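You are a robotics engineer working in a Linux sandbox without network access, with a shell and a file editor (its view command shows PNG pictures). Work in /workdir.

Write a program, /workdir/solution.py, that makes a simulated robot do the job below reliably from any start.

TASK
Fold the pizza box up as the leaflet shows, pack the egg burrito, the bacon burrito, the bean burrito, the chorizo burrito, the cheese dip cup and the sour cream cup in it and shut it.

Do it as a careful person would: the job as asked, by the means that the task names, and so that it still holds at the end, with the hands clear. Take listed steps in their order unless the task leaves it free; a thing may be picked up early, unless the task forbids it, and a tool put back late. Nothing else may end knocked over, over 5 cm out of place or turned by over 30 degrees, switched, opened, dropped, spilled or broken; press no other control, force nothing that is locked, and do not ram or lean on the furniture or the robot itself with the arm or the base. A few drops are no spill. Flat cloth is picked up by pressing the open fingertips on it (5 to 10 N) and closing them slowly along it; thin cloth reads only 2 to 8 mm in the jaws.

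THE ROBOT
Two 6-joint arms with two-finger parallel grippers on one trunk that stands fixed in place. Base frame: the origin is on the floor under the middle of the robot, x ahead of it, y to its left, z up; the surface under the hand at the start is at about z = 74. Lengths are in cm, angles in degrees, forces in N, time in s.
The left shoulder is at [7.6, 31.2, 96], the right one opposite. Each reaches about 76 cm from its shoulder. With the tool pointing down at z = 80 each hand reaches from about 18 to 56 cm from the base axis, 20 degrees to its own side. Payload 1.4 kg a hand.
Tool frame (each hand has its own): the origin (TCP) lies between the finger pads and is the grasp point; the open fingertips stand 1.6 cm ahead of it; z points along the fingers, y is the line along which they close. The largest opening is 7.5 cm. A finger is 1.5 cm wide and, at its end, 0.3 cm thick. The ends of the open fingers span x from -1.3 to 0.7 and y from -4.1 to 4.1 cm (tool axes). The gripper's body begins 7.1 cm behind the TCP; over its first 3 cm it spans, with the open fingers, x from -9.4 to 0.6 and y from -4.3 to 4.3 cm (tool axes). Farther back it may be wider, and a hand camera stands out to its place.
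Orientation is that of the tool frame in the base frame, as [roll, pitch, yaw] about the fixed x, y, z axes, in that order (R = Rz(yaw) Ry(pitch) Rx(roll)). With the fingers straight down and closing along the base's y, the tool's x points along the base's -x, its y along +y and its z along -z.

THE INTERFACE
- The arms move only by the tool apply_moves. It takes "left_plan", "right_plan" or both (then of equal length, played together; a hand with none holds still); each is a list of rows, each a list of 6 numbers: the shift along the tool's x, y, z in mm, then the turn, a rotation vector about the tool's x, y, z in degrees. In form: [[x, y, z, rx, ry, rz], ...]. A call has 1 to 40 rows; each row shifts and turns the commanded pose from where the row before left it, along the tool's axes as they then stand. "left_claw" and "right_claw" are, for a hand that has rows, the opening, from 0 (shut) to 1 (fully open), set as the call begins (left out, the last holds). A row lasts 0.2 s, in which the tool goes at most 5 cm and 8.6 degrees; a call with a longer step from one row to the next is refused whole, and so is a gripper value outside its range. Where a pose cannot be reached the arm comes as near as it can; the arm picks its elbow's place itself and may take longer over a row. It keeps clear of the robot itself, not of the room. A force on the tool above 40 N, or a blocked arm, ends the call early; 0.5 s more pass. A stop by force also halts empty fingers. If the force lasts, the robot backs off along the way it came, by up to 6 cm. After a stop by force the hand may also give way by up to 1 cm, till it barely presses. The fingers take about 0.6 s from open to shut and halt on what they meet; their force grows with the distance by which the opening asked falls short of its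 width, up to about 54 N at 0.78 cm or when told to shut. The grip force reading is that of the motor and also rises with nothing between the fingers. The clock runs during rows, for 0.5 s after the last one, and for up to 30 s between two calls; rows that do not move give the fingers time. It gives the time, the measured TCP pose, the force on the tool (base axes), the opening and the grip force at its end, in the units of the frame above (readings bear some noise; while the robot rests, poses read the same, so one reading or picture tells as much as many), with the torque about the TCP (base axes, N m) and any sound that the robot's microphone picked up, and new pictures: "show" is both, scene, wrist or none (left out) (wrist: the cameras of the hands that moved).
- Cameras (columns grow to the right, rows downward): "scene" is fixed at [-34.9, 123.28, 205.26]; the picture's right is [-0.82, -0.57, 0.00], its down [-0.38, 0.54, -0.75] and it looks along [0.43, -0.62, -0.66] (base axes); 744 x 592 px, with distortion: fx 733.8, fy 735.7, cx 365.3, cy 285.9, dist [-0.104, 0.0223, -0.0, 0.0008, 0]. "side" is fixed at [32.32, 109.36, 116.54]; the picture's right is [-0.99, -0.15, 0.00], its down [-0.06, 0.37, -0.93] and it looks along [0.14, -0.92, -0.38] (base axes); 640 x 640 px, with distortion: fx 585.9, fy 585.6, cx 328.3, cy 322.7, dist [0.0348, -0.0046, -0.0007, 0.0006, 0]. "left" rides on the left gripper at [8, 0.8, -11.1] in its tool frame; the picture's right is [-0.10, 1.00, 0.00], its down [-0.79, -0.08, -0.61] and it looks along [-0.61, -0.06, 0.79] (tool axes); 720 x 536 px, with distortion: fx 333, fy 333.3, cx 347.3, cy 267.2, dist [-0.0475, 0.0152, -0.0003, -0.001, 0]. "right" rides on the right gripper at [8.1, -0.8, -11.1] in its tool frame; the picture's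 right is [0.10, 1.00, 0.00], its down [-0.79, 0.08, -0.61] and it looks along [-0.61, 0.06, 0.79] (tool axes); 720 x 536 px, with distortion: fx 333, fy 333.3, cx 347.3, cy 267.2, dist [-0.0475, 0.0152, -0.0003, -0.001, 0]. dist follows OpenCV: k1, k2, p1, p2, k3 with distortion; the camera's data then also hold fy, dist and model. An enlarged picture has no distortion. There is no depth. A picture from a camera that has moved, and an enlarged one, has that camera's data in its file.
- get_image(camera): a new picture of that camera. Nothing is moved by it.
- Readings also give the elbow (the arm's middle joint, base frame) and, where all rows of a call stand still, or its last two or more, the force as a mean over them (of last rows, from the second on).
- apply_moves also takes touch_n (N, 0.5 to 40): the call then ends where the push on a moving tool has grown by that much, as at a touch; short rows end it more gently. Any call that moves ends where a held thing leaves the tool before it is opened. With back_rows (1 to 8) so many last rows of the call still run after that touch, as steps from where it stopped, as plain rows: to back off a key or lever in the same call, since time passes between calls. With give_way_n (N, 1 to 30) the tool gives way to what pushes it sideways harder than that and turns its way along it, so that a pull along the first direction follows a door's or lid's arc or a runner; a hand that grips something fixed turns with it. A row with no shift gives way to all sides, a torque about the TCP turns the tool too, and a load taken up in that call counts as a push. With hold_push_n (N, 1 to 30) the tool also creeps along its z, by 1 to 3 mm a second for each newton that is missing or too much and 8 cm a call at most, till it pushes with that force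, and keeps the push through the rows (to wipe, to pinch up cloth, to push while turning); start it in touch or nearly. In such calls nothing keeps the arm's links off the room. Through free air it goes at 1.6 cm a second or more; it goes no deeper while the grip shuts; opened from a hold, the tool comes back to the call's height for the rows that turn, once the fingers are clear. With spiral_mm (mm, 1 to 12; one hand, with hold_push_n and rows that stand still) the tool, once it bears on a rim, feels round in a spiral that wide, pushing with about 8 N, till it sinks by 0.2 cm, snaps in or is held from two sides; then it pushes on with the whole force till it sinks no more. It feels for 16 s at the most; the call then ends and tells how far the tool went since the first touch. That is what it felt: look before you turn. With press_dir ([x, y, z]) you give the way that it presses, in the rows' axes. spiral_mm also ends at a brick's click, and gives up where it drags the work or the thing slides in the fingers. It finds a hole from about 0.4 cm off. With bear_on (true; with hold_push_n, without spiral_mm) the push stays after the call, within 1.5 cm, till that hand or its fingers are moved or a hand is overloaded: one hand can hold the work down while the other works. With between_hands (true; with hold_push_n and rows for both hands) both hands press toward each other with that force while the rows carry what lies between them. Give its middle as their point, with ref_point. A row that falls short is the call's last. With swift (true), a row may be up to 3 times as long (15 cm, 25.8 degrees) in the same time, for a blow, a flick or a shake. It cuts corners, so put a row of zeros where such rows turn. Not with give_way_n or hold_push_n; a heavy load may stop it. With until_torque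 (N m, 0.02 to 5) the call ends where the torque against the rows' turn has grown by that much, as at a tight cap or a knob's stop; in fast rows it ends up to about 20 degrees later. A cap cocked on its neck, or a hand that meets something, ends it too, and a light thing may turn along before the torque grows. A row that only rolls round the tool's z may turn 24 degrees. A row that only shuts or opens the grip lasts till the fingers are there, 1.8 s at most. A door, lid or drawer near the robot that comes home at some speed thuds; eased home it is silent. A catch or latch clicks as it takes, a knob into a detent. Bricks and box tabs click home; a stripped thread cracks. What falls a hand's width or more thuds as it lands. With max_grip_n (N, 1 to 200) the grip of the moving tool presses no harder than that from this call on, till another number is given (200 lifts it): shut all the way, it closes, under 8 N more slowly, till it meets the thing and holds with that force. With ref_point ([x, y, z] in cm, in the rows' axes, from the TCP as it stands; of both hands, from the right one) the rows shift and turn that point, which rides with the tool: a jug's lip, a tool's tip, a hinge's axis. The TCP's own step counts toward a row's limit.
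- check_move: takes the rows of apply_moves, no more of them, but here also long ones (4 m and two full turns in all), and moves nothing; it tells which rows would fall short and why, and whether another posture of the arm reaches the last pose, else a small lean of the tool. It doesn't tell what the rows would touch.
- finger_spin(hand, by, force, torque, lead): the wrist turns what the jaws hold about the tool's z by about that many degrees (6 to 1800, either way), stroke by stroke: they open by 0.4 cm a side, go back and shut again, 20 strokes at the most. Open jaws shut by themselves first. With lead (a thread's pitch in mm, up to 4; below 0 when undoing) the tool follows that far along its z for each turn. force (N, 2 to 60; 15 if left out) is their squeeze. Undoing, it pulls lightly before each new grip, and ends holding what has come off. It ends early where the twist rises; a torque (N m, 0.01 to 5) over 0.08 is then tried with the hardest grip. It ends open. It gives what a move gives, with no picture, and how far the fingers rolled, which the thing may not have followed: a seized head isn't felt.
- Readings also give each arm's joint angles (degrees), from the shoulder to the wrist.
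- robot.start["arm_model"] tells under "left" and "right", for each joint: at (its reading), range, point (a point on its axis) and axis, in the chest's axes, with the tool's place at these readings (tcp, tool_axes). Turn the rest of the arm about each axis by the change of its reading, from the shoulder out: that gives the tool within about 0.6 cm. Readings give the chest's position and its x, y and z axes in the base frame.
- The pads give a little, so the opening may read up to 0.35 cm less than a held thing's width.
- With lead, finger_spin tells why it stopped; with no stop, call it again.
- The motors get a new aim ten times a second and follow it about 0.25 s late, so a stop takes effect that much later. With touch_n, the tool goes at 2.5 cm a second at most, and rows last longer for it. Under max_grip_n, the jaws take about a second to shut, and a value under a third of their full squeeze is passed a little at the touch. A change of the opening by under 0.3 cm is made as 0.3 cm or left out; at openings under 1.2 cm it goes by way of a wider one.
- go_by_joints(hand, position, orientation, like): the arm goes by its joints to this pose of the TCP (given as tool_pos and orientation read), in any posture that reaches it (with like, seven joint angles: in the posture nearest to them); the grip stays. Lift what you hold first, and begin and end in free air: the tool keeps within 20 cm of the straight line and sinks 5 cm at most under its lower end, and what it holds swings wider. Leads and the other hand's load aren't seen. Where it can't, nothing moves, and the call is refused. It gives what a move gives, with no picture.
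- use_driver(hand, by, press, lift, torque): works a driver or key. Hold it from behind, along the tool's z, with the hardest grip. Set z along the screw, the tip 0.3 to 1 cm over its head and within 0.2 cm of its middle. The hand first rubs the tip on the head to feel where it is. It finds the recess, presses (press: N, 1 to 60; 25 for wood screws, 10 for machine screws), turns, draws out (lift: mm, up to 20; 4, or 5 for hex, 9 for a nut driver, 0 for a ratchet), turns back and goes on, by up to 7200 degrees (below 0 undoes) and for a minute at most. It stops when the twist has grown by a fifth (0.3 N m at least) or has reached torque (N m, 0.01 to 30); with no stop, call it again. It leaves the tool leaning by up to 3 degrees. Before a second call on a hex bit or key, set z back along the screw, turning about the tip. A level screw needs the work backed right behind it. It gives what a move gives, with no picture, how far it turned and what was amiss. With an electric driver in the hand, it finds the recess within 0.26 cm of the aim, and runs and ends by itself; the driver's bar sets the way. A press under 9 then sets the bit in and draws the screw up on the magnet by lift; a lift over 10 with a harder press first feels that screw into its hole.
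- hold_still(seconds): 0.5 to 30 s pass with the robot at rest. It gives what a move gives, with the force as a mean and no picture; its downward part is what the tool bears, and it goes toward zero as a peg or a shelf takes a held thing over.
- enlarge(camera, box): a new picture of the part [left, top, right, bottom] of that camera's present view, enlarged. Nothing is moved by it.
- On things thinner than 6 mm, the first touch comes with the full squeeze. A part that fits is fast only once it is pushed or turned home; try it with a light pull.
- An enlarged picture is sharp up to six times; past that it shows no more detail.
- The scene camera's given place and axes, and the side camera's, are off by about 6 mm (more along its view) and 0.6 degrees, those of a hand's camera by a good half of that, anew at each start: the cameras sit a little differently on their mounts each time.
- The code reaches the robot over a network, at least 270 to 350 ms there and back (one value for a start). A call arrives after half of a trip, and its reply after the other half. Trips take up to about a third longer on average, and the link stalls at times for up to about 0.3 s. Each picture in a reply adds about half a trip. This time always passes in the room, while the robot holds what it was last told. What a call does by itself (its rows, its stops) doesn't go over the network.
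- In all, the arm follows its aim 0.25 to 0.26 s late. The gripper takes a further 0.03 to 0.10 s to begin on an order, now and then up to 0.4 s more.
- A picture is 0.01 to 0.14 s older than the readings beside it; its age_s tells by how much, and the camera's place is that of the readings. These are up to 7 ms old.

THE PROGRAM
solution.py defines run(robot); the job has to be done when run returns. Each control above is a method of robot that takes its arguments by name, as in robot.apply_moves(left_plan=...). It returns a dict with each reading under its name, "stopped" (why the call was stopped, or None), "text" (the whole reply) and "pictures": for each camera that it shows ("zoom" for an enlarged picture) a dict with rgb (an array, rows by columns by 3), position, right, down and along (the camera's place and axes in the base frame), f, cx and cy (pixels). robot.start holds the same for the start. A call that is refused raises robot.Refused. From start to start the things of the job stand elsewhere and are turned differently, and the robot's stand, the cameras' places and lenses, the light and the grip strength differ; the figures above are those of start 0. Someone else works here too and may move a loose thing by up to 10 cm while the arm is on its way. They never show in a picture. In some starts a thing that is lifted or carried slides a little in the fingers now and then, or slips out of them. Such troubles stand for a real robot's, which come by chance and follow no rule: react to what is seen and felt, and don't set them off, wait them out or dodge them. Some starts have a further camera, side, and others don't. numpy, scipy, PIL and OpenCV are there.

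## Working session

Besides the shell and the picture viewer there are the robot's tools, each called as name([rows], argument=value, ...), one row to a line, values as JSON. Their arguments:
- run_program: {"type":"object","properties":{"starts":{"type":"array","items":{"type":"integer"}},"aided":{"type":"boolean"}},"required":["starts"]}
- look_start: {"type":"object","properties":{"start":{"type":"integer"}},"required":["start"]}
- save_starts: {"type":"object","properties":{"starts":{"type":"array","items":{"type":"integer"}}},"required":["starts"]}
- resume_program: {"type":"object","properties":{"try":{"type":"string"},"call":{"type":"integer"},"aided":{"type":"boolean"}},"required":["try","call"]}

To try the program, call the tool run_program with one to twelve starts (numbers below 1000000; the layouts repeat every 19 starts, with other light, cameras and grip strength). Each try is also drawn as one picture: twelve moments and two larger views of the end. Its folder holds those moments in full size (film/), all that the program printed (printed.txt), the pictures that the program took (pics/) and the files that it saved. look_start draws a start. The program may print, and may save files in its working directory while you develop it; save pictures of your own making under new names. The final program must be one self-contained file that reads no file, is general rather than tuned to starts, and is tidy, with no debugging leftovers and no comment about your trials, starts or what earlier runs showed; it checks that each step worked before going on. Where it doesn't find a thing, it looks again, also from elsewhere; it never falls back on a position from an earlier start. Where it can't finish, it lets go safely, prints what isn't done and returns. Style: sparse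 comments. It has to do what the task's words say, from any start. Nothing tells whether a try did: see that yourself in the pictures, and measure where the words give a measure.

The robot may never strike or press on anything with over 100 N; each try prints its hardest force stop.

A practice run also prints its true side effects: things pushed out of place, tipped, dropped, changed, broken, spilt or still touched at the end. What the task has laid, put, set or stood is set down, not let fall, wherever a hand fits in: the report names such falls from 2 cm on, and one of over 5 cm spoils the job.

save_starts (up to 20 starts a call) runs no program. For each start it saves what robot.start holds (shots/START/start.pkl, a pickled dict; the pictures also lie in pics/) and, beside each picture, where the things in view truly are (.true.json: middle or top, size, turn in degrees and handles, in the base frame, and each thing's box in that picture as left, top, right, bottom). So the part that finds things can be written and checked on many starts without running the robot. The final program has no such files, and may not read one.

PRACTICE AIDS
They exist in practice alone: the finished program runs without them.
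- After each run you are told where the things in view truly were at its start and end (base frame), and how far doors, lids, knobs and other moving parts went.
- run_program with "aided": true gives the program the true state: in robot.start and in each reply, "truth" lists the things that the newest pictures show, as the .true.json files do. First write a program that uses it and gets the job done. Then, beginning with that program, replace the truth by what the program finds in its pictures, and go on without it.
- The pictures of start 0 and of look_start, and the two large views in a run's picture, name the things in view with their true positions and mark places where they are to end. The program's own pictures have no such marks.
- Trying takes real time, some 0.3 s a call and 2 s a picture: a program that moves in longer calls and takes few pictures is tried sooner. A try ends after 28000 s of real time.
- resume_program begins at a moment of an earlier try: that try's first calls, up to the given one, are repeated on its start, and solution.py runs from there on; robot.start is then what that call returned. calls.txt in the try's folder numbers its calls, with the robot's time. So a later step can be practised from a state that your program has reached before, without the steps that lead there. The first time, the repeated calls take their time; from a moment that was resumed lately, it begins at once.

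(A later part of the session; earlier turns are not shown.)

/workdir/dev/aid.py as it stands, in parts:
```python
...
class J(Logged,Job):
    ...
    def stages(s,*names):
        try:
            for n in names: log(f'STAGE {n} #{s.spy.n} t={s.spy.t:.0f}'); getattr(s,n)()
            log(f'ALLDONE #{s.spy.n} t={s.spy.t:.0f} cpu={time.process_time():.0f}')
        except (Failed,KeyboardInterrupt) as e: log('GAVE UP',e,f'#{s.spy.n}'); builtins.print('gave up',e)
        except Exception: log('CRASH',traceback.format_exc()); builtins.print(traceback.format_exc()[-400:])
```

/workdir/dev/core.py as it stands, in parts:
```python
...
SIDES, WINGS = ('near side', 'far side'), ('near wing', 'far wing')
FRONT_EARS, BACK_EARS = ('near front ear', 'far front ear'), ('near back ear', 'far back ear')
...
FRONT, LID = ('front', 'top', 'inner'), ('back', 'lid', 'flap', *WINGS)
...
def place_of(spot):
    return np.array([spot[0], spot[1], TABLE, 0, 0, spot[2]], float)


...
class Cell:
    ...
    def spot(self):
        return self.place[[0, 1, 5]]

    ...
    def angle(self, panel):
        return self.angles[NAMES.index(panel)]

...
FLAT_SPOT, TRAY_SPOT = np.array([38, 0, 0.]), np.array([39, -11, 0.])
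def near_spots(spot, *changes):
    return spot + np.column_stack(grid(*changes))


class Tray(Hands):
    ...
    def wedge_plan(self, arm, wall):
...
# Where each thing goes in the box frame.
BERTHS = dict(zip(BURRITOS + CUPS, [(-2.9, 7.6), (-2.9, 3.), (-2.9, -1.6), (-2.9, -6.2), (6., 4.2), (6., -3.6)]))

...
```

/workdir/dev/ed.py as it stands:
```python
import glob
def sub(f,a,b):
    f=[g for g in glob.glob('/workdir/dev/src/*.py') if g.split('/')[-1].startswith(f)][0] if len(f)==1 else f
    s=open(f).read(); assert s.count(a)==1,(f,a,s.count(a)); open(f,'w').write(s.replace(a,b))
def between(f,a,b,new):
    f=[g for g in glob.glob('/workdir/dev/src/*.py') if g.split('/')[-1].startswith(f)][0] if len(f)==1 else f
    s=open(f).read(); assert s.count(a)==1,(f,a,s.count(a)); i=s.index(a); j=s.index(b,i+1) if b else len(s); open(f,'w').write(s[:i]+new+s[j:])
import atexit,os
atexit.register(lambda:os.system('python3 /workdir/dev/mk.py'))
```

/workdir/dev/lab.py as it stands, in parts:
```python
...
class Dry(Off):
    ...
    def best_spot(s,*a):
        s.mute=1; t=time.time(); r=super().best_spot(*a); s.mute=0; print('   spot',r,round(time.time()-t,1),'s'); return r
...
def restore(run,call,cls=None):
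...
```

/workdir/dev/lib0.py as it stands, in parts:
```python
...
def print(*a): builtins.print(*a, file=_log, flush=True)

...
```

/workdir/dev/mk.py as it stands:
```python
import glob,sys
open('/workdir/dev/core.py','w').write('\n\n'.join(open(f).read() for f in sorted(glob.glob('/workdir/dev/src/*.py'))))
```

```bash
cd /workdir; dev/py - <<'EOF'
from ed import *
sub('9',"(6., 4.2), (6., -3.6)","(5.8, 6.), (5.8, -.8)")
EOF
cat > dev/full_driver.py <<'EOF'
import sys; sys.path.insert(0,'/workdir/dev')
from aid import *
def run(robot):
    s=J(robot); s.peek=('shut','roll_over'); s.peek_cam='scene'; s.show=(*FRONT,*LID,*BACK_EARS); s.most={'locking':6,'folding':3,'shutting':2,'raising':12}; s.limit=2900
    s.stages('explore','fold_tray','fold_lid','fill','close')
EOF
cp dev/full_driver.py solution.py; sed -n 120,150p dev/aid.py; cat > /tmp/t2.py <<'EOF'
import sys; sys.path.insert(0,'/workdir/dev')
from lab import *
import time
for run,call in (('083_start35',131),('083_start28',211),('083_start33',85),('083_start19',82),('083_start26',118)):
    s=restore(run,call); t=time.time()
    lying=[w for w in SIDES if s.angle(w)<50]
    def plan():
        plans=[(*s.wedge_plan(arm,wall),wall) for wall in lying for arm in s.arms]
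        return max(plans,key=lambda one:min(one[0],0)+.2*one[0]+(one[2]==SIDES[0]))
    p=plan(); print(run,s.spot,lying,round(p[0],1),p[1].arm.name,p[1].lean,p[2])
    yaws=(0,12,-12,24,-24) if len(lying)==1 else s.spot[2:]
    sp=s.best_spot(near_spots(FLAT_SPOT,(0,-2.5,2.5,-5,5,7,9,11,13),(0,-4,5),yaws),lambda:plan()[0])
    s.place=place_of(sp); p=plan(); print('   ->',sp,round(p[0],1),p[1].arm.name,p[1].lean,p[2],round(time.time()-t))
EOF
python3 /tmp/t2.py
```

```text
            if count[0]>s.most.get(what.split()[0],99): raise KeyboardInterrupt(what)
            step()
        count=[0]
        return super().achieve(what,missing,logged,*a,**k)
    def stages(s,*names):
        try:
            for n in names: log(f'STAGE {n} #{s.spy.n} t={s.spy.t:.0f}'); getattr(s,n)()
            log(f'ALLDONE #{s.spy.n} t={s.spy.t:.0f} cpu={time.process_time():.0f}')
        except (Failed,KeyboardInterrupt) as e: log('GAVE UP',e,f'#{s.spy.n}'); builtins.print('gave up',e)
        except Exception: log('CRASH',traceback.format_exc()); builtins.print(traceback.format_exc()[-400:])
083_start35 [ 32.9   1.  -16.1] ['near side'] -219.4 left 30.0 near side
   -> [49.  5. 24.] -1.3 left -15.0 near side 10
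083_start28 [34.1 -4.5  3.8] ['near side'] -297.5 right 30.0 near side
   -> [ 45.  -4. -24.] 0.2 right -5.0 near side 10
083_start33 [50.8 -7.3 27.5] ['near side', 'far side'] -3.6 left -25.0 near side
   -> [35.5  5.  27.5] 0.5 left -5.0 far side 5
083_start19 [45.5 11.1  0.2] ['near side', 'far side'] -0.7 left 10.0 near side
   -> [35.5  5.   0.2] 0.2 left 0.0 far side 4
083_start26 [47.3 -9.8 28.1] ['near side', 'far side'] -2.4 left -20.0 near side
   -> [35.5  5.  28.1] 0.5 left -5.0 far side 5
```

run_program(starts=[20,21,23,24,25,27,29,28,35,37,38,52], aided=true)

```text
start 20: the program ran to its end; ended at 2045 s after 823 calls; force stops 0; side effects: none; picture: runs/084_start20/film.png
truly, at the start (base frame, cm): pizza box middle [33.6, -1.6, 74.1], turned 28.0 degrees; egg burrito middle [42.8, -30.9, 75.8], turned 87.0 degrees; pizza box inside top [33.5, -1.5, 74.3], turned 28.0 degrees; bacon burrito middle [28.0, -33.5, 75.8], turned 49.0 degrees; bean burrito middle [59.2, -33.9, 75.8], turned 77.0 degrees; chorizo burrito middle [57.9, -17.7, 75.8], turned 78.0 degrees; cheese dip cup middle [51.4, 24.7, 75.7], turned -146.0 degrees; sour cream cup middle [50.7, 44.5, 75.7], turned -68.0 degrees; pizza box left front ear middle [28.6, -19.4, 74.1], turned to -0.0 degrees (shut 90.0, open 0.0); pizza box wall top middle [41.5, -16.2, 74.1], turned to -0.0 degrees (shut 90.0, open 0.0); pizza box inner wall middle [42.9, -18.8, 74.1], turned to -0.0 degrees (shut 90.0, open 0.0); pizza box front wall middle [40.0, -13.4, 74.1], turned to -0.0 degrees (shut 90.0, open 0.0); pizza box right lid wing middle [31.3, 27.5, 74.1], turned to 0.0 degrees (shut 90.0, open 0.0); pizza box left side middle [22.2, -7.8, 74.1], turned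 to 0.0 degrees (shut 90.0, open 0.0); pizza box lid flap middle [15.1, 32.4, 74.1], turned to 0.0 degrees (shut 90.0, open 0.0); pizza box right front ear middle [51.3, -7.1, 74.1], turned to -0.0 degrees (shut 90.0, open 0.0)
truly, at the end (base frame, cm): pizza box middle [39.1, -10.9, 74.1], turned 0.0 degrees; egg burrito middle [36.1, -2.9, 76.1], turned 0.0 degrees; pizza box inside top [39.1, -10.7, 74.3], turned 0.0 degrees; bacon burrito middle [36.1, -7.4, 76.1], turned -1.0 degrees; bean burrito middle [36.2, -11.7, 76.1], turned 179.0 degrees; chorizo burrito middle [36.1, -17.0, 76.1], turned -1.0 degrees; cheese dip cup middle [44.3, -4.4, 76.0], turned -145.0 degrees; sour cream cup middle [44.7, -11.7, 76.0], turned -67.0 degrees; pizza box left front ear middle [31.9, -21.3, 76.9], turned to 89.6 degrees (shut 90.0, open 0.0); pizza box wall top middle [39.1, -21.3, 79.7], turned to 88.1 degrees (shut 90.0, open 0.0); pizza box front wall middle [39.1, -21.6, 76.9], turned to 89.5 degrees (shut 90.0, open 0.0); pizza box inner wall middle [39.1, -20.9, 77.0], turned to 91.2 degrees (shut 90.0, open 0.0); pizza box lid flap middle [39.1, -20.4, 76.7], turned to 86.0 degrees (shut 90.0, open 0.0); pizza box left side middle [28.9, -10.9, 76.9], turned to 89.6 degrees (shut 90.0, open 0.0); pizza box left lid wing middle [29.6, -10.5, 77.1], turned to 95.2 degrees (shut 90.0, open 0.0); pizza box right front ear middle [46.3, -21.2, 76.9], turned to 89.6 degrees (shut 90.0, open 0.0)
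truly, parts that move: pizza box left front ear turns from 90 (shut) to 0 (open) degrees: -0 at the start, -21.8 to 147.9 on the way, 89.6 at the end; pizza box wall top turns from 90 (shut) to 0 (open) degrees: -0 at the start, -0.1 to 88.1 on the way, 88.1 at the end; pizza box inner wall turns from 90 (shut) to 0 (open) degrees: -0 at the start, -0.1 to 121.5 on the way, 91.2 at the end; pizza box front wall turns from 90 (shut) to 0 (open) degrees: -0 at the start, -0 to 93.7 on the way, 89.5 at the end; pizza box right lid wing turns from 90 (shut) to 0 (open) degrees: 0 at the start, 0 to 164.2 on the way, 88.1 at the end; pizza box left side turns from 90 (shut) to 0 (open) degrees: 0 at the start, 0 to 144.3 on the way, 89.6 at the end; pizza box lid flap turns from 90 (shut) to 0 (open) degrees: 0 at the start, 0 to 115.7 on the way, 86 at the end; pizza box right front ear turns from 90 (shut) to 0 (open) degrees: -0 at the start, -15.7 to 147.7 on the way, 89.6 at the end
folding the near wing: the box has moved

start 21: the program ran to its end; ended at 2058 s after 828 calls; force stops 0; side effects: none; picture: runs/084_start21/film.png
truly, at the start (base frame, cm): pizza box middle [39.3, 10.1, 74.1], turned 10.0 degrees; egg burrito middle [40.4, -35.8, 75.8], turned -17.0 degrees; pizza box inside top [39.2, 10.2, 74.3], turned 10.0 degrees; bacon burrito middle [45.0, -22.4, 75.8], turned -94.0 degrees; bean burrito middle [63.4, -6.7, 75.8], turned 169.0 degrees; chorizo burrito middle [72.7, -18.7, 75.8], turned -62.0 degrees; cheese dip cup middle [61.8, 46.1, 75.7], turned -45.0 degrees; sour cream cup middle [51.1, 52.0, 75.7], turned 108.0 degrees; pizza box left front ear middle [28.9, -5.3, 74.1], turned to -0.0 degrees (shut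 90.0, open 0.0); pizza box lid flap middle [32.3, 48.2, 74.1], turned to 0.0 degrees (shut 90.0, open 0.0); pizza box inner wall middle [42.8, -9.2, 74.1], turned to 0.0 degrees (shut 90.0, open 0.0); pizza box wall top middle [42.2, -6.2, 74.1], turned to -0.0 degrees (shut 90.0, open 0.0); pizza box front wall middle [41.7, -3.1, 74.1], turned to -0.0 degrees (shut 90.0, open 0.0); pizza box left lid wing middle [22.8, 34.2, 74.1], turned to 0.0 degrees (shut 90.0, open 0.0); pizza box lid middle [34.5, 36.0, 74.1], turned to 0.0 degrees (shut 90.0, open 0.0); pizza box left side middle [26.6, 7.8, 74.1], turned to 0.0 degrees (shut 90.0, open 0.0)
truly, at the end (base frame, cm): pizza box middle [38.6, -10.8, 74.1], turned 1.0 degrees; egg burrito middle [35.3, -3.1, 76.1], turned 3.0 degrees; pizza box inside top [38.6, -10.6, 74.3], turned 1.0 degrees; bacon burrito middle [35.5, -7.5, 76.1], turned 1.0 degrees; bean burrito middle [35.6, -11.8, 76.1], turned 1.0 degrees; chorizo burrito middle [35.4, -16.4, 76.1], turned -178.0 degrees; cheese dip cup middle [44.1, -4.4, 76.0], turned -134.0 degrees; sour cream cup middle [45.9, -13.0, 76.0], turned 108.0 degrees; pizza box wall top middle [38.8, -21.2, 79.7], turned to 86.8 degrees (shut 90.0, open 0.0); pizza box left front ear middle [31.6, -21.3, 76.9], turned to 89.6 degrees (shut 90.0, open 0.0); pizza box front wall middle [38.8, -21.5, 76.9], turned to 89.5 degrees (shut 90.0, open 0.0); pizza box inner wall middle [38.8, -20.8, 77.0], turned to 92.5 degrees (shut 90.0, open 0.0); pizza box lid flap middle [38.8, -20.3, 76.7], turned to 85.8 degrees (shut 90.0, open 0.0); pizza box right front ear middle [46.1, -21.0, 76.9], turned to 89.6 degrees (shut 90.0, open 0.0); pizza box lid middle [38.6, -10.1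, 79.3], turned to 94.0 degrees (shut 90.0, open 0.0); pizza box left side middle [28.4, -11.0, 76.9], turned to 89.6 degrees (shut 90.0, open 0.0)
truly, parts that move: pizza box left front ear turns from 90 (shut) to 0 (open) degrees: -0 at the start, -17.1 to 148.1 on the way, 89.6 at the end; pizza box lid flap turns from 90 (shut) to 0 (open) degrees: 0 at the start, 0 to 116.3 on the way, 85.8 at the end; pizza box inner wall turns from 90 (shut) to 0 (open) degrees: 0 at the start, 0 to 121 on the way, 92.5 at the end; pizza box wall top turns from 90 (shut) to 0 (open) degrees: -0 at the start, -0 to 87.9 on the way, 86.8 at the end; pizza box front wall turns from 90 (shut) to 0 (open) degrees: -0 at the start, -0 to 94.2 on the way, 89.5 at the end; pizza box left lid wing turns from 90 (shut) to 0 (open) degrees: 0 at the start, 0 to 146.6 on the way, 88.1 at the end; pizza box lid turns from 90 (shut) to 0 (open) degrees: 0 at the start, -2.8 to 94 on the way, 94 at the end; pizza box left side turns from 90 (shut) to 0 (open) degrees: 0 at the start, 0 to 142.5 on the way, 89.6 at the end
folding the far wing: the box has moved
folding the far wing: the box has moved
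packing the chorizo burrito: the chorizo burrito did not get to its place
packing the chorizo burrito: the chorizo burrito did not get to its place

start 23: the program ran to its end; ended at 1826 s after 727 calls; force stops 1, the hardest at 40 N; side effects: none; picture: runs/084_start23/film.png
truly, at the start (base frame, cm): pizza box middle [40.1, 2.4, 74.1], turned -9.0 degrees; egg burrito middle [31.4, -31.3, 75.8], turned 120.0 degrees; pizza box inside top [40.1, 2.5, 74.3], turned -9.0 degrees; bacon burrito middle [35.5, -43.1, 75.8], turned 25.0 degrees; bean burrito middle [54.1, -32.6, 75.8], turned -90.0 degrees; chorizo burrito middle [63.6, -29.2, 75.8], turned 80.0 degrees; cheese dip cup middle [68.0, 34.0, 75.7], turned -85.0 degrees; sour cream cup middle [59.7, 40.8, 75.7], turned -174.0 degrees; pizza box lid flap middle [46.3, 40.7, 74.1], turned to 0.0 degrees (shut 90.0, open 0.0); pizza box left lid wing middle [32.6, 30.6, 74.1], turned to 0.0 degrees (shut 90.0, open 0.0); pizza box lid middle [44.3, 28.4, 74.1], turned to 0.0 degrees (shut 90.0, open 0.0); pizza box right lid wing middle [56.1, 26.8, 74.1], turned to 0.0 degrees (shut 90.0, open 0.0); pizza box left back ear middle [29.5, 17.5, 74.1], turned to 0.0 degrees (shut 90.0, open 0.0); pizza box back wall middle [42.3, 15.6, 74.1], turned to -0.0 degrees (shut 90.0, open 0.0); pizza box inner wall middle [37.0, -16.9, 74.1], turned to -0.0 degrees (shut 90.0, open 0.0); pizza box wall top middle [37.5, -13.9, 74.1], turned to -0.0 degrees (shut 90.0, open 0.0)
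truly, at the end (base frame, cm): pizza box middle [39.1, -10.4, 74.1], turned 2.0 degrees; egg burrito middle [36.0, -2.8, 76.1], turned -179.0 degrees; pizza box inside top [39.1, -10.3, 74.3], turned 2.0 degrees; bacon burrito middle [35.8, -7.0, 76.1], turned 1.0 degrees; bean burrito middle [36.0, -11.3, 76.1], turned -179.0 degrees; chorizo burrito middle [36.5, -17.2, 76.1], turned -178.0 degrees; cheese dip cup middle [43.8, -4.0, 76.0], turned -87.0 degrees; sour cream cup middle [45.8, -12.2, 76.0], turned -175.0 degrees; pizza box wall top middle [39.5, -20.8, 79.7], turned to 89.9 degrees (shut 90.0, open 0.0); pizza box left front ear middle [32.3, -21.0, 76.9], turned to 89.6 degrees (shut 90.0, open 0.0); pizza box front wall middle [39.5, -21.1, 76.9], turned to 89.5 degrees (shut 90.0, open 0.0); pizza box inner wall middle [39.5, -20.4, 76.9], turned to 89.3 degrees (shut 90.0, open 0.0); pizza box lid flap middle [39.5, -20.0, 76.7], turned to 85.8 degrees (shut 90.0, open 0.0); pizza box right front ear middle [46.7, -20.5, 76.9], turned to 89.6 degrees (shut 90.0, open 0.0); pizza box lid middle [39.1, -9.7, 79.3], turned to 94.0 degrees (shut 90.0, open 0.0); pizza box left lid wing middle [29.5, -10.4, 77.1], turned to 91.5 degrees (shut 90.0, open 0.0)
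truly, parts that move: pizza box lid flap turns from 90 (shut) to 0 (open) degrees: 0 at the start, 0 to 115.3 on the way, 85.8 at the end; pizza box left lid wing turns from 90 (shut) to 0 (open) degrees: 0 at the start, 0 to 158.8 on the way, 91.5 at the end; pizza box lid turns from 90 (shut) to 0 (open) degrees: 0 at the start, -2.5 to 94 on the way, 94 at the end; pizza box right lid wing turns from 90 (shut) to 0 (open) degrees: 0 at the start, 0 to 172 on the way, 89.9 at the end; pizza box left back ear turns from 90 (shut) to 0 (open) degrees: 0 at the start, -22.3 to 166.9 on the way, 89.5 at the end; pizza box back wall turns from 90 (shut) to 0 (open) degrees: -0 at the start, -2.2 to 90.4 on the way, 87.8 at the end; pizza box inner wall turns from 90 (shut) to 0 (open) degrees: -0 at the start, -0.1 to 121.8 on the way, 89.3 at the end; pizza box wall top turns from 90 (shut) to 0 (open) degrees: -0 at the start, -0 to 90 on the way, 89.9 at the end

start 24: the program ran to its end; ended at 2062 s after 800 calls; force stops 0; side effects: none; picture: runs/084_start24/film.png
truly, at the start (base frame, cm): pizza box middle [36.9, -4.1, 74.1], turned 5.0 degrees; egg burrito middle [29.9, -45.0, 75.8], turned -155.0 degrees; pizza box inside top [36.9, -4.0, 74.3], turned 5.0 degrees; bacon burrito middle [24.2, -33.4, 75.8], turned 7.0 degrees; bean burrito middle [41.0, -36.3, 75.8], turned -84.0 degrees; chorizo burrito middle [52.3, -29.5, 75.8], turned 122.0 degrees; cheese dip cup middle [56.1, 22.3, 75.7], turned 148.0 degrees; sour cream cup middle [54.5, 46.3, 75.7], turned 77.0 degrees; pizza box lid flap middle [33.5, 34.5, 74.1], turned to 0.0 degrees (shut 90.0, open 0.0); pizza box lid middle [34.6, 22.1, 74.1], turned to 0.0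 degrees (shut 90.0, open 0.0); pizza box left lid wing middle [22.7, 21.4, 74.1], turned to 0.0 degrees (shut 90.0, open 0.0); pizza box right lid wing middle [46.4, 23.5, 74.1], turned to 0.0 degrees (shut 90.0, open 0.0); pizza box back wall middle [35.7, 9.3, 74.1], turned to -0.0 degrees (shut 90.0, open 0.0); pizza box left back ear middle [22.9, 7.9, 74.1], turned to 0.0 degrees (shut 90.0, open 0.0); pizza box inner wall middle [38.7, -23.6, 74.1], turned to -0.0 degrees (shut 90.0, open 0.0); pizza box left front ear middle [25.3, -18.5, 74.1], turned to -0.0 degrees (shut 90.0, open 0.0)
truly, at the end (base frame, cm): pizza box middle [37.6, -12.3, 74.1], turned -2.0 degrees; egg burrito middle [35.0, -4.2, 76.1], turned 178.0 degrees; bacon burrito middle [35.2, -8.8, 76.1], turned -3.0 degrees; bean burrito middle [34.7, -13.1, 76.1], turned -5.0 degrees; chorizo burrito middle [33.8, -18.4, 76.1], turned -3.0 degrees; cheese dip cup middle [43.4, -6.4, 76.0], turned -123.0 degrees; sour cream cup middle [43.7, -13.9, 76.0], turned 120.0 degrees; pizza box wall top middle [37.2, -22.6, 79.7], turned to 87.7 degrees (shut 90.0, open 0.0); pizza box left front ear middle [30.0, -22.3, 76.9], turned to 89.6 degrees (shut 90.0, open 0.0); pizza box front wall middle [37.2, -22.9, 76.9], turned to 89.5 degrees (shut 90.0, open 0.0); pizza box inner wall middle [37.2, -22.2, 77.0], turned to 91.6 degrees (shut 90.0, open 0.0); pizza box lid flap middle [37.2, -21.8, 76.7], turned to 85.8 degrees (shut 90.0, open 0.0); pizza box lid middle [37.7, -11.6, 79.3], turned to 94.0 degrees (shut 90.0, open 0.0); pizza box right front ear middle [44.4, -22.9, 76.9], turned to 89.6 degrees (shut 90.0, open 0.0); pizza box left lid wing middle [28.1, -11.5, 77.1], turned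 to 93.8 degrees (shut 90.0, open 0.0); pizza box left side middle [27.5, -11.8, 76.9], turned to 89.6 degrees (shut 90.0, open 0.0)
truly, parts that move: pizza box lid flap turns from 90 (shut) to 0 (open) degrees: 0 at the start, 0 to 115.4 on the way, 85.8 at the end; pizza box lid turns from 90 (shut) to 0 (open) degrees: 0 at the start, -4.9 to 94 on the way, 94 at the end; pizza box left lid wing turns from 90 (shut) to 0 (open) degrees: 0 at the start, 0 to 160.4 on the way, 93.8 at the end; pizza box right lid wing turns from 90 (shut) to 0 (open) degrees: 0 at the start, 0 to 172 on the way, 91.3 at the end; pizza box back wall turns from 90 (shut) to 0 (open) degrees: -0 at the start, -0.8 to 90.4 on the way, 87.8 at the end; pizza box left back ear turns from 90 (shut) to 0 (open) degrees: 0 at the start, -18.1 to 167 on the way, 89.9 at the end; pizza box inner wall turns from 90 (shut) to 0 (open) degrees: -0 at the start, -0.1 to 121.6 on the way, 91.6 at the end; pizza box left front ear turns from 90 (shut) to 0 (open) degrees: -0 at the start, -18.1 to 147.4 on the way, 89.6 at the end
clearing the table: the chorizo burrito has moved

start 25: the program ran to its end; ended at 730 s after 286 calls; force stops 0; side effects: none; picture: runs/084_start25/film.png
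truly, at the start (base frame, cm): pizza box middle [29.0, -8.0, 74.1], turned 7.0 degrees; egg burrito middle [17.5, -52.7, 75.8], turned -59.0 degrees; pizza box inside top [29.0, -7.8, 74.3], turned 7.0 degrees; bacon burrito middle [26.5, -43.6, 75.8], turned -90.0 degrees; bean burrito middle [35.0, -46.8, 75.8], turned -120.0 degrees; chorizo burrito middle [50.9, -46.5, 75.8], turned 148.0 degrees; cheese dip cup middle [54.8, 23.5, 75.7], turned 149.0 degrees; sour cream cup middle [50.7, 36.2, 75.7], turned 74.0 degrees; pizza box lid flap middle [24.6, 30.6, 74.1], turned to 0.0 degrees (shut 90.0, open 0.0); pizza box right lid wing middle [37.8, 19.9, 74.1], turned to 0.0 degrees (shut 90.0, open 0.0); pizza box lid middle [26.0, 18.2, 74.1], turned to 0.0 degrees (shut 90.0, open 0.0); pizza box inner wall middle [31.2, -27.4, 74.1], turned to -0.0 degrees (shut 90.0, open 0.0); pizza box wall top middle [30.9, -24.4, 74.1], turned to -0.0 degrees (shut 90.0, open 0.0); pizza box front wall middle [30.5, -21.3, 74.1], turned to -0.0 degrees (shut 90.0, open 0.0); pizza box left front ear middle [17.7, -22.6, 74.1], turned to -0.0 degrees (shut 90.0, open 0.0); pizza box left lid wing middle [14.1, 17.2, 74.1], turned to 0.0 degrees (shut 90.0, open 0.0)
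truly, at the end (base frame, cm): pizza box middle [35.9, -4.3, 74.2], turned -7.0 degrees; egg burrito middle [17.5, -52.7, 75.8], turned -59.0 degrees; pizza box inside top [35.9, -4.2, 74.3], turned -7.0 degrees; bacon burrito middle [26.5, -43.6, 75.8], turned -90.0 degrees; bean burrito middle [35.0, -46.8, 75.8], turned -120.0 degrees; chorizo burrito middle [50.9, -46.5, 75.8], turned 148.0 degrees; cheese dip cup middle [44.1, 51.8, 75.7], turned 149.0 degrees; sour cream cup middle [34.3, 51.8, 75.7], turned 74.0 degrees; pizza box right front ear middle [44.7, -18.8, 76.9], turned to -0.9 degrees (shut 90.0, open 0.0); pizza box left front ear middle [23.8, -16.1, 76.9], turned to -0.4 degrees (shut 90.0, open 0.0); pizza box front wall middle [34.2, -17.6, 74.2], turned to 0.0 degrees (shut 90.0, open 0.0); pizza box wall top middle [33.8, -20.7, 74.2], turned to -0.0 degrees (shut 90.0, open 0.0); pizza box inner wall middle [33.4, -23.7, 74.2], turned to -0.0 degrees (shut 90.0, open 0.0); pizza box right side middle [46.3, -5.7, 76.9], turned to 82.8 degrees (shut 90.0, open 0.0); pizza box left side middle [25.5, -3.0, 76.9], turned to 84.2 degrees (shut 90.0, open 0.0); pizza box lid flap middle [40.8, 34.1, 74.2], turned to 0.0 degrees (shut 90.0, open 0.0)
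truly, parts that move: pizza box lid flap turns from 90 (shut) to 0 (open) degrees: 0 at the start, 0 to 0 on the way, 0 at the end; pizza box right lid wing turns from 90 (shut) to 0 (open) degrees: 0 at the start, 0 to 0.3 on the way, 0.3 at the end; pizza box lid turns from 90 (shut) to 0 (open) degrees: 0 at the start, -0.3 to 0.1 on the way, 0 at the end; pizza box inner wall turns from 90 (shut) to 0 (open) degrees: -0 at the start, -0.1 to -0 on the way, -0 at the end; pizza box wall top turns from 90 (shut) to 0 (open) degrees: -0 at the start, -0 to -0 on the way, -0 at the end; pizza box front wall turns from 90 (shut) to 0 (open) degrees: -0 at the start, -0 to 0.5 on the way, 0 at the end; pizza box left front ear turns from 90 (shut) to 0 (open) degrees: -0 at the start, -12.1 to 0.3 on the way, -0.4 at the end; pizza box left lid wing turns from 90 (shut) to 0 (open) degrees: 0 at the start, 0 to 0.1 on the way, 0.1 at the end
folding the front ears: the right hand has no room
folding the front ears: the right hand has no room
folding the front ears: the right hand has no room
gave up folding the front ears

start 27: the program ran to its end; ended at 1839 s after 728 calls; force stops 0; side effects: none; picture: runs/084_start27/film.png
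truly, at the start (base frame, cm): pizza box middle [33.4, -0.5, 74.1], turned 31.0 degrees; egg burrito middle [24.9, -37.3, 75.8], turned 64.0 degrees; pizza box inside top [33.3, -0.4, 74.3], turned 31.0 degrees; bacon burrito middle [61.9, -31.1, 75.8], turned 136.0 degrees; bean burrito middle [45.4, -37.3, 75.8], turned -152.0 degrees; chorizo burrito middle [57.9, 6.9, 75.8], turned 78.0 degrees; cheese dip cup middle [35.0, 50.5, 75.7], turned -53.0 degrees; sour cream cup middle [37.3, 38.8, 75.7], turned 139.0 degrees; pizza box right back ear middle [37.7, 17.5, 74.1], turned to 0.0 degrees (shut 90.0, open 0.0); pizza box back wall middle [26.5, 11.0, 74.1], turned to -0.0 degrees (shut 90.0, open 0.0); pizza box right lid wing middle [29.9, 28.5, 74.1], turned to 0.0 degrees (shut 90.0, open 0.0); pizza box right side middle [44.5, 6.1, 74.1], turned to 0.0 degrees (shut 90.0, open 0.0); pizza box lid middle [19.9, 22.1, 74.1], turned to -0.0 degrees (shut 90.0, open 0.0); pizza box left front ear middle [29.2, -18.5, 74.1], turned to -0.0 degrees (shut 90.0, open 0.0); pizza box front wall middle [40.3, -12.0, 74.1], turned to -0.0 degrees (shut 90.0, open 0.0); pizza box left side middle [22.3, -7.1, 74.1], turned to 0.0 degrees (shut 90.0, open 0.0)
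truly, at the end (base frame, cm): pizza box middle [39.6, -11.2, 74.1], turned 0.0 degrees; egg burrito middle [36.7, -3.2, 76.1], turned 2.0 degrees; pizza box inside top [39.6, -11.0, 74.3], turned 0.0 degrees; bacon burrito middle [36.8, -7.8, 76.1], turned 179.0 degrees; bean burrito middle [36.9, -12.0, 76.1], turned 179.0 degrees; chorizo burrito middle [36.0, -16.5, 76.1], turned 0.0 degrees; cheese dip cup middle [45.5, -5.7, 76.0], turned -9.0 degrees; sour cream cup middle [45.8, -12.8, 76.0], turned 138.0 degrees; pizza box wall top middle [39.7, -21.5, 79.7], turned to 81.2 degrees (shut 90.0, open 0.0); pizza box left front ear middle [32.4, -21.6, 76.9], turned to 89.6 degrees (shut 90.0, open 0.0); pizza box front wall middle [39.7, -21.9, 76.9], turned to 89.6 degrees (shut 90.0, open 0.0); pizza box inner wall middle [39.7, -21.2, 77.0], turned to 98.0 degrees (shut 90.0, open 0.0); pizza box lid flap middle [39.7, -20.7, 76.7], turned to 85.8 degrees (shut 90.0, open 0.0); pizza box lid middle [39.6, -10.5, 79.3], turned to 94.0 degrees (shut 90.0, open 0.0); pizza box right front ear middle [46.9, -21.5, 76.9], turned to 89.6 degrees (shut 90.0, open 0.0); pizza box left lid wing middle [30.1, -10.8, 77.1], turned to 93.5 degrees (shut 90.0, open 0.0)
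truly, parts that move: pizza box right back ear turns from 90 (shut) to 0 (open) degrees: 0 at the start, -14.4 to 165.6 on the way, 89.5 at the end; pizza box back wall turns from 90 (shut) to 0 (open) degrees: -0 at the start, -1.1 to 90.4 on the way, 87.8 at the end; pizza box right lid wing turns from 90 (shut) to 0 (open) degrees: 0 at the start, 0 to 172 on the way, 91 at the end; pizza box right side turns from 90 (shut) to 0 (open) degrees: 0 at the start, 0 to 141.6 on the way, 89.6 at the end; pizza box lid turns from 90 (shut) to 0 (open) degrees: -0 at the start, -3.1 to 94 on the way, 94 at the end; pizza box left front ear turns from 90 (shut) to 0 (open) degrees: -0 at the start, -13.6 to 147.3 on the way, 89.6 at the end; pizza box front wall turns from 90 (shut) to 0 (open) degrees: -0 at the start, -0 to 94.1 on the way, 89.6 at the end; pizza box left side turns from 90 (shut) to 0 (open) degrees: 0 at the start, 0 to 141.3 on the way, 89.6 at the end
folding the near back ear: the left hand could not reach its aim
packing the bean burrito: the bean burrito did not get to its place

start 29: the program ran to its end; ended at 1981 s after 762 calls; force stops 1, the hardest at 40 N; side effects: none; picture: runs/084_start29/film.png
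truly, at the start (base frame, cm): pizza box middle [39.1, -0.7, 74.1], turned 25.0 degrees; egg burrito middle [30.6, -44.4, 75.8], turned -110.0 degrees; pizza box inside top [39.0, -0.6, 74.3], turned 25.0 degrees; bacon burrito middle [26.3, -29.7, 75.8], turned 110.0 degrees; bean burrito middle [58.6, -35.5, 75.8], turned 59.0 degrees; chorizo burrito middle [43.3, -40.5, 75.8], turned 118.0 degrees; cheese dip cup middle [61.8, 28.2, 75.7], turned -179.0 degrees; sour cream cup middle [72.3, 32.2, 75.7], turned -144.0 degrees; pizza box left front ear middle [33.1, -18.2, 74.1], turned to -0.0 degrees (shut 90.0, open 0.0); pizza box wall top middle [46.1, -15.7, 74.1], turned to -0.0 degrees (shut 90.0, open 0.0); pizza box inner wall middle [47.4, -18.4, 74.1], turned to -0.0 degrees (shut 90.0, open 0.0); pizza box lid flap middle [22.6, 34.4, 74.1], turned to 0.0 degrees (shut 90.0, open 0.0); pizza box front wall middle [44.8, -12.9, 74.1], turned to -0.0 degrees (shut 90.0, open 0.0); pizza box left side middle [27.4, -6.2, 74.1], turned to 0.0 degrees (shut 90.0, open 0.0); pizza box right lid wing middle [38.5, 28.5, 74.1], turned to 0.0 degrees (shut 90.0, open 0.0); pizza box lid middle [27.9, 23.1, 74.1], turned to 0.0 degrees (shut 90.0, open 0.0)
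truly, at the end (base frame, cm): pizza box middle [39.0, -11.1, 74.1], turned 1.0 degrees; egg burrito middle [35.6, -3.2, 76.1], turned -178.0 degrees; pizza box inside top [38.9, -10.9, 74.3], turned 1.0 degrees; bacon burrito middle [35.8, -7.6, 76.1], turned 0.0 degrees; bean burrito middle [36.1, -11.9, 76.1], turned -180.0 degrees; chorizo burrito middle [36.3, -17.2, 76.1], turned -178.0 degrees; cheese dip cup middle [44.4, -4.5, 76.0], turned -179.0 degrees; sour cream cup middle [44.8, -12.0, 76.0], turned -145.0 degrees; pizza box wall top middle [39.2, -21.4, 79.7], turned to 86.0 degrees (shut 90.0, open 0.0); pizza box left front ear middle [32.0, -21.6, 76.9], turned to 89.6 degrees (shut 90.0, open 0.0); pizza box front wall middle [39.2, -21.7, 76.9], turned to 89.5 degrees (shut 90.0, open 0.0); pizza box inner wall middle [39.2, -21.0, 77.0], turned to 93.3 degrees (shut 90.0, open 0.0); pizza box lid flap middle [39.2, -20.6, 76.7], turned to 86.2 degrees (shut 90.0, open 0.0); pizza box lid middle [38.9, -10.4, 79.3], turned to 93.7 degrees (shut 90.0, open 0.0); pizza box right front ear middle [46.4, -21.2, 76.9], turned to 89.6 degrees (shut 90.0, open 0.0); pizza box left lid wing middle [29.4, -10.9, 77.1], turned to 95.2 degrees (shut 90.0, open 0.0)
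truly, parts that move: pizza box left front ear turns from 90 (shut) to 0 (open) degrees: -0 at the start, -15 to 147.6 on the way, 89.6 at the end; pizza box wall top turns from 90 (shut) to 0 (open) degrees: -0 at the start, -0.1 to 86.2 on the way, 86 at the end; pizza box inner wall turns from 90 (shut) to 0 (open) degrees: -0 at the start, -0.1 to 121.2 on the way, 93.3 at the end; pizza box lid flap turns from 90 (shut) to 0 (open) degrees: 0 at the start, 0 to 116.5 on the way, 86.2 at the end; pizza box front wall turns from 90 (shut) to 0 (open) degrees: -0 at the start, -0 to 94 on the way, 89.5 at the end; pizza box left side turns from 90 (shut) to 0 (open) degrees: 0 at the start, 0 to 142 on the way, 89.6 at the end; pizza box right lid wing turns from 90 (shut) to 0 (open) degrees: 0 at the start, 0 to 168.6 on the way, 88.1 at the end; pizza box lid turns from 90 (shut) to 0 (open) degrees: 0 at the start, -3.2 to 93.7 on the way, 93.7 at the end
folding the far wing: the box has moved

start 28: the program ran to its end; ended at 1915 s after 758 calls; force stops 0; side effects: none; picture: runs/084_start28/film.png
truly, at the start (base frame, cm): pizza box middle [40.2, 9.0, 74.1], turned 7.0 degrees; egg burrito middle [34.5, -23.3, 75.8], turned 88.0 degrees; pizza box inside top [40.2, 9.2, 74.3], turned 7.0 degrees; bacon burrito middle [40.3, -34.7, 75.8], turned -174.0 degrees; bean burrito middle [53.6, -25.6, 75.8], turned -83.0 degrees; chorizo burrito middle [66.8, -27.0, 75.8], turned 76.0 degrees; cheese dip cup middle [55.1, 55.4, 75.7], turned -165.0 degrees; sour cream cup middle [65.9, 39.5, 75.7], turned 2.0 degrees; pizza box lid flap middle [35.5, 47.5, 74.1], turned to 0.0 degrees (shut 90.0, open 0.0); pizza box lid middle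 [37.0, 35.2, 74.1], turned to 0.0 degrees (shut 90.0, open 0.0); pizza box left lid wing middle [25.2, 34.1, 74.1], turned to 0.0 degrees (shut 90.0, open 0.0); pizza box right lid wing middle [48.8, 37.0, 74.1], turned to 0.0 degrees (shut 90.0, open 0.0); pizza box back wall middle [38.6, 22.4, 74.1], turned to -0.0 degrees (shut 90.0, open 0.0); pizza box left back ear middle [25.8, 20.6, 74.1], turned to 0.0 degrees (shut 90.0, open 0.0); pizza box right back ear middle [51.4, 23.8, 74.1], turned to 0.0 degrees (shut 90.0, open 0.0)
truly, at the end (base frame, cm): pizza box middle [37.9, -11.1, 74.1], turned 0.0 degrees; egg burrito middle [35.0, -3.3, 76.4], turned 0.0 degrees; pizza box inside top [37.9, -10.9, 74.3], turned 0.0 degrees; bacon burrito middle [35.3, -7.6, 76.1], turned 177.0 degrees; bean burrito middle [34.9, -11.8, 76.1], turned -3.0 degrees; chorizo burrito middle [35.0, -16.6, 76.1], turned 2.0 degrees; cheese dip cup middle [43.8, -4.5, 76.0], turned -162.0 degrees; sour cream cup middle [43.9, -13.4, 76.0], turned -87.0 degrees; pizza box left front ear middle [30.6, -21.4, 76.9], turned to 89.6 degrees (shut 90.0, open 0.0); pizza box wall top middle [37.8, -21.5, 79.7], turned to 86.2 degrees (shut 90.0, open 0.0); pizza box front wall middle [37.8, -21.8, 76.9], turned to 89.5 degrees (shut 90.0, open 0.0); pizza box inner wall middle [37.8, -21.1, 77.0], turned to 93.0 degrees (shut 90.0, open 0.0); pizza box lid flap middle [37.8, -20.6, 76.7], turned to 86.2 degrees (shut 90.0, open 0.0); pizza box left side middle [27.7, -11.0, 76.9], turned to 89.6 degrees (shut 90.0, open 0.0); pizza box left lid wing middle [28.2, -10.7, 77.1], turned to 88.9 degrees (shut 90.0, open 0.0); pizza box right front ear middle [45.1, -21.5, 76.9], turned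 to 89.6 degrees (shut 90.0, open 0.0)
truly, parts that move: pizza box lid flap turns from 90 (shut) to 0 (open) degrees: 0 at the start, 0 to 115.6 on the way, 86.2 at the end; pizza box lid turns from 90 (shut) to 0 (open) degrees: 0 at the start, -2.9 to 93.7 on the way, 93.7 at the end; pizza box left lid wing turns from 90 (shut) to 0 (open) degrees: 0 at the start, 0 to 154.6 on the way, 88.9 at the end; pizza box right lid wing turns from 90 (shut) to 0 (open) degrees: 0 at the start, 0 to 171 on the way, 88.5 at the end; pizza box back wall turns from 90 (shut) to 0 (open) degrees: -0 at the start, -0.8 to 90.4 on the way, 88.1 at the end; pizza box left back ear turns from 90 (shut) to 0 (open) degrees: 0 at the start, -13.8 to 169.1 on the way, 90.3 at the end; pizza box right back ear turns from 90 (shut) to 0 (open) degrees: 0 at the start, -11.9 to 166.5 on the way, 89.5 at the end; pizza box left side turns from 90 (shut) to 0 (open) degrees: 0 at the start, 0 to 142.4 on the way, 89.6 at the end
clearing the table: the bean burrito did not get to its place
packing the egg burrito: the egg burrito did not get to its place

start 35: the program ran to its end; ended at 2071 s after 773 calls; force stops 0; side effects: none; picture: runs/084_start35/film.png
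truly, at the start (base frame, cm): pizza box middle [43.3, -14.0, 74.1], turned 2.0 degrees; egg burrito middle [39.1, -42.8, 75.8], turned 165.0 degrees; pizza box inside top [43.3, -13.8, 74.3], turned 2.0 degrees; bacon burrito middle [49.7, -47.9, 75.8], turned -85.0 degrees; bean burrito middle [60.5, -43.1, 75.8], turned -81.0 degrees; chorizo burrito middle [69.9, -31.1, 75.8], turned 82.0 degrees; cheese dip cup middle [47.0, 40.8, 75.7], turned 103.0 degrees; sour cream cup middle [66.8, 33.4, 75.7], turned 175.0 degrees; pizza box lid flap middle [41.7, 24.7, 74.1], turned to 0.0 degrees (shut 90.0, open 0.0); pizza box left lid wing middle [30.3, 12.2, 74.1], turned to 0.0 degrees (shut 90.0, open 0.0); pizza box inner wall middle [44.0, -33.5, 74.1], turned to -0.0 degrees (shut 90.0, open 0.0); pizza box left front ear middle [30.9, -27.8, 74.1], turned to -0.0 degrees (shut 90.0, open 0.0); pizza box lid middle [42.2, 12.3, 74.1], turned to 0.0 degrees (shut 90.0, open 0.0); pizza box wall top middle [43.9, -30.5, 74.1], turned to -0.0 degrees (shut 90.0, open 0.0); pizza box front wall middle [43.8, -27.4, 74.1], turned to -0.0 degrees (shut 90.0, open 0.0); pizza box right lid wing middle [54.1, 13.1, 74.1], turned to 0.0 degrees (shut 90.0, open 0.0)
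truly, at the end (base frame, cm): pizza box middle [39.4, -12.3, 74.1], turned 0.0 degrees; egg burrito middle [36.4, -4.5, 76.1], turned -179.0 degrees; pizza box inside top [39.4, -12.1, 74.3], turned 0.0 degrees; bacon burrito middle [36.4, -8.7, 76.1], turned 1.0 degrees; bean burrito middle [36.1, -13.0, 76.1], turned -179.0 degrees; chorizo burrito middle [36.4, -18.5, 76.1], turned 1.0 degrees; cheese dip cup middle [45.2, -6.0, 76.0], turned -170.0 degrees; sour cream cup middle [45.3, -13.6, 76.0], turned 175.0 degrees; pizza box wall top middle [39.4, -22.6, 79.7], turned to 81.9 degrees (shut 90.0, open 0.0); pizza box left front ear middle [32.2, -22.7, 76.9], turned to 89.6 degrees (shut 90.0, open 0.0); pizza box front wall middle [39.4, -23.0, 76.9], turned to 89.5 degrees (shut 90.0, open 0.0); pizza box inner wall middle [39.4, -22.3, 77.0], turned to 97.3 degrees (shut 90.0, open 0.0); pizza box lid flap middle [39.4, -21.8, 76.7], turned to 85.9 degrees (shut 90.0, open 0.0); pizza box right front ear middle [46.7, -22.6, 76.9], turned to 89.6 degrees (shut 90.0, open 0.0); pizza box lid middle [39.4, -11.6, 79.3], turned to 94.0 degrees (shut 90.0, open 0.0); pizza box left lid wing middle [29.7, -11.9, 77.1], turned to 90.5 degrees (shut 90.0, open 0.0)
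truly, parts that move: pizza box lid flap turns from 90 (shut) to 0 (open) degrees: 0 at the start, 0 to 114.7 on the way, 85.9 at the end; pizza box left lid wing turns from 90 (shut) to 0 (open) degrees: 0 at the start, 0 to 163.9 on the way, 90.5 at the end; pizza box inner wall turns from 90 (shut) to 0 (open) degrees: -0 at the start, -0 to 120 on the way, 97.3 at the end; pizza box left front ear turns from 90 (shut) to 0 (open) degrees: -0 at the start, -20.3 to 149 on the way, 89.6 at the end; pizza box lid turns from 90 (shut) to 0 (open) degrees: 0 at the start, -4.4 to 94 on the way, 94 at the end; pizza box wall top turns from 90 (shut) to 0 (open) degrees: -0 at the start, -0 to 82.5 on the way, 81.9 at the end; pizza box front wall turns from 90 (shut) to 0 (open) degrees: -0 at the start, -0 to 93.8 on the way, 89.5 at the end; pizza box right lid wing turns from 90 (shut) to 0 (open) degrees: 0 at the start, 0 to 168.8 on the way, 89.3 at the end
packing the sour cream cup: the sour cream cup did not get to its place

start 37: the program ran to its end; ended at 2071 s after 765 calls; force stops 1, the hardest at 40 N; side effects: none; picture: runs/084_start37/film.png
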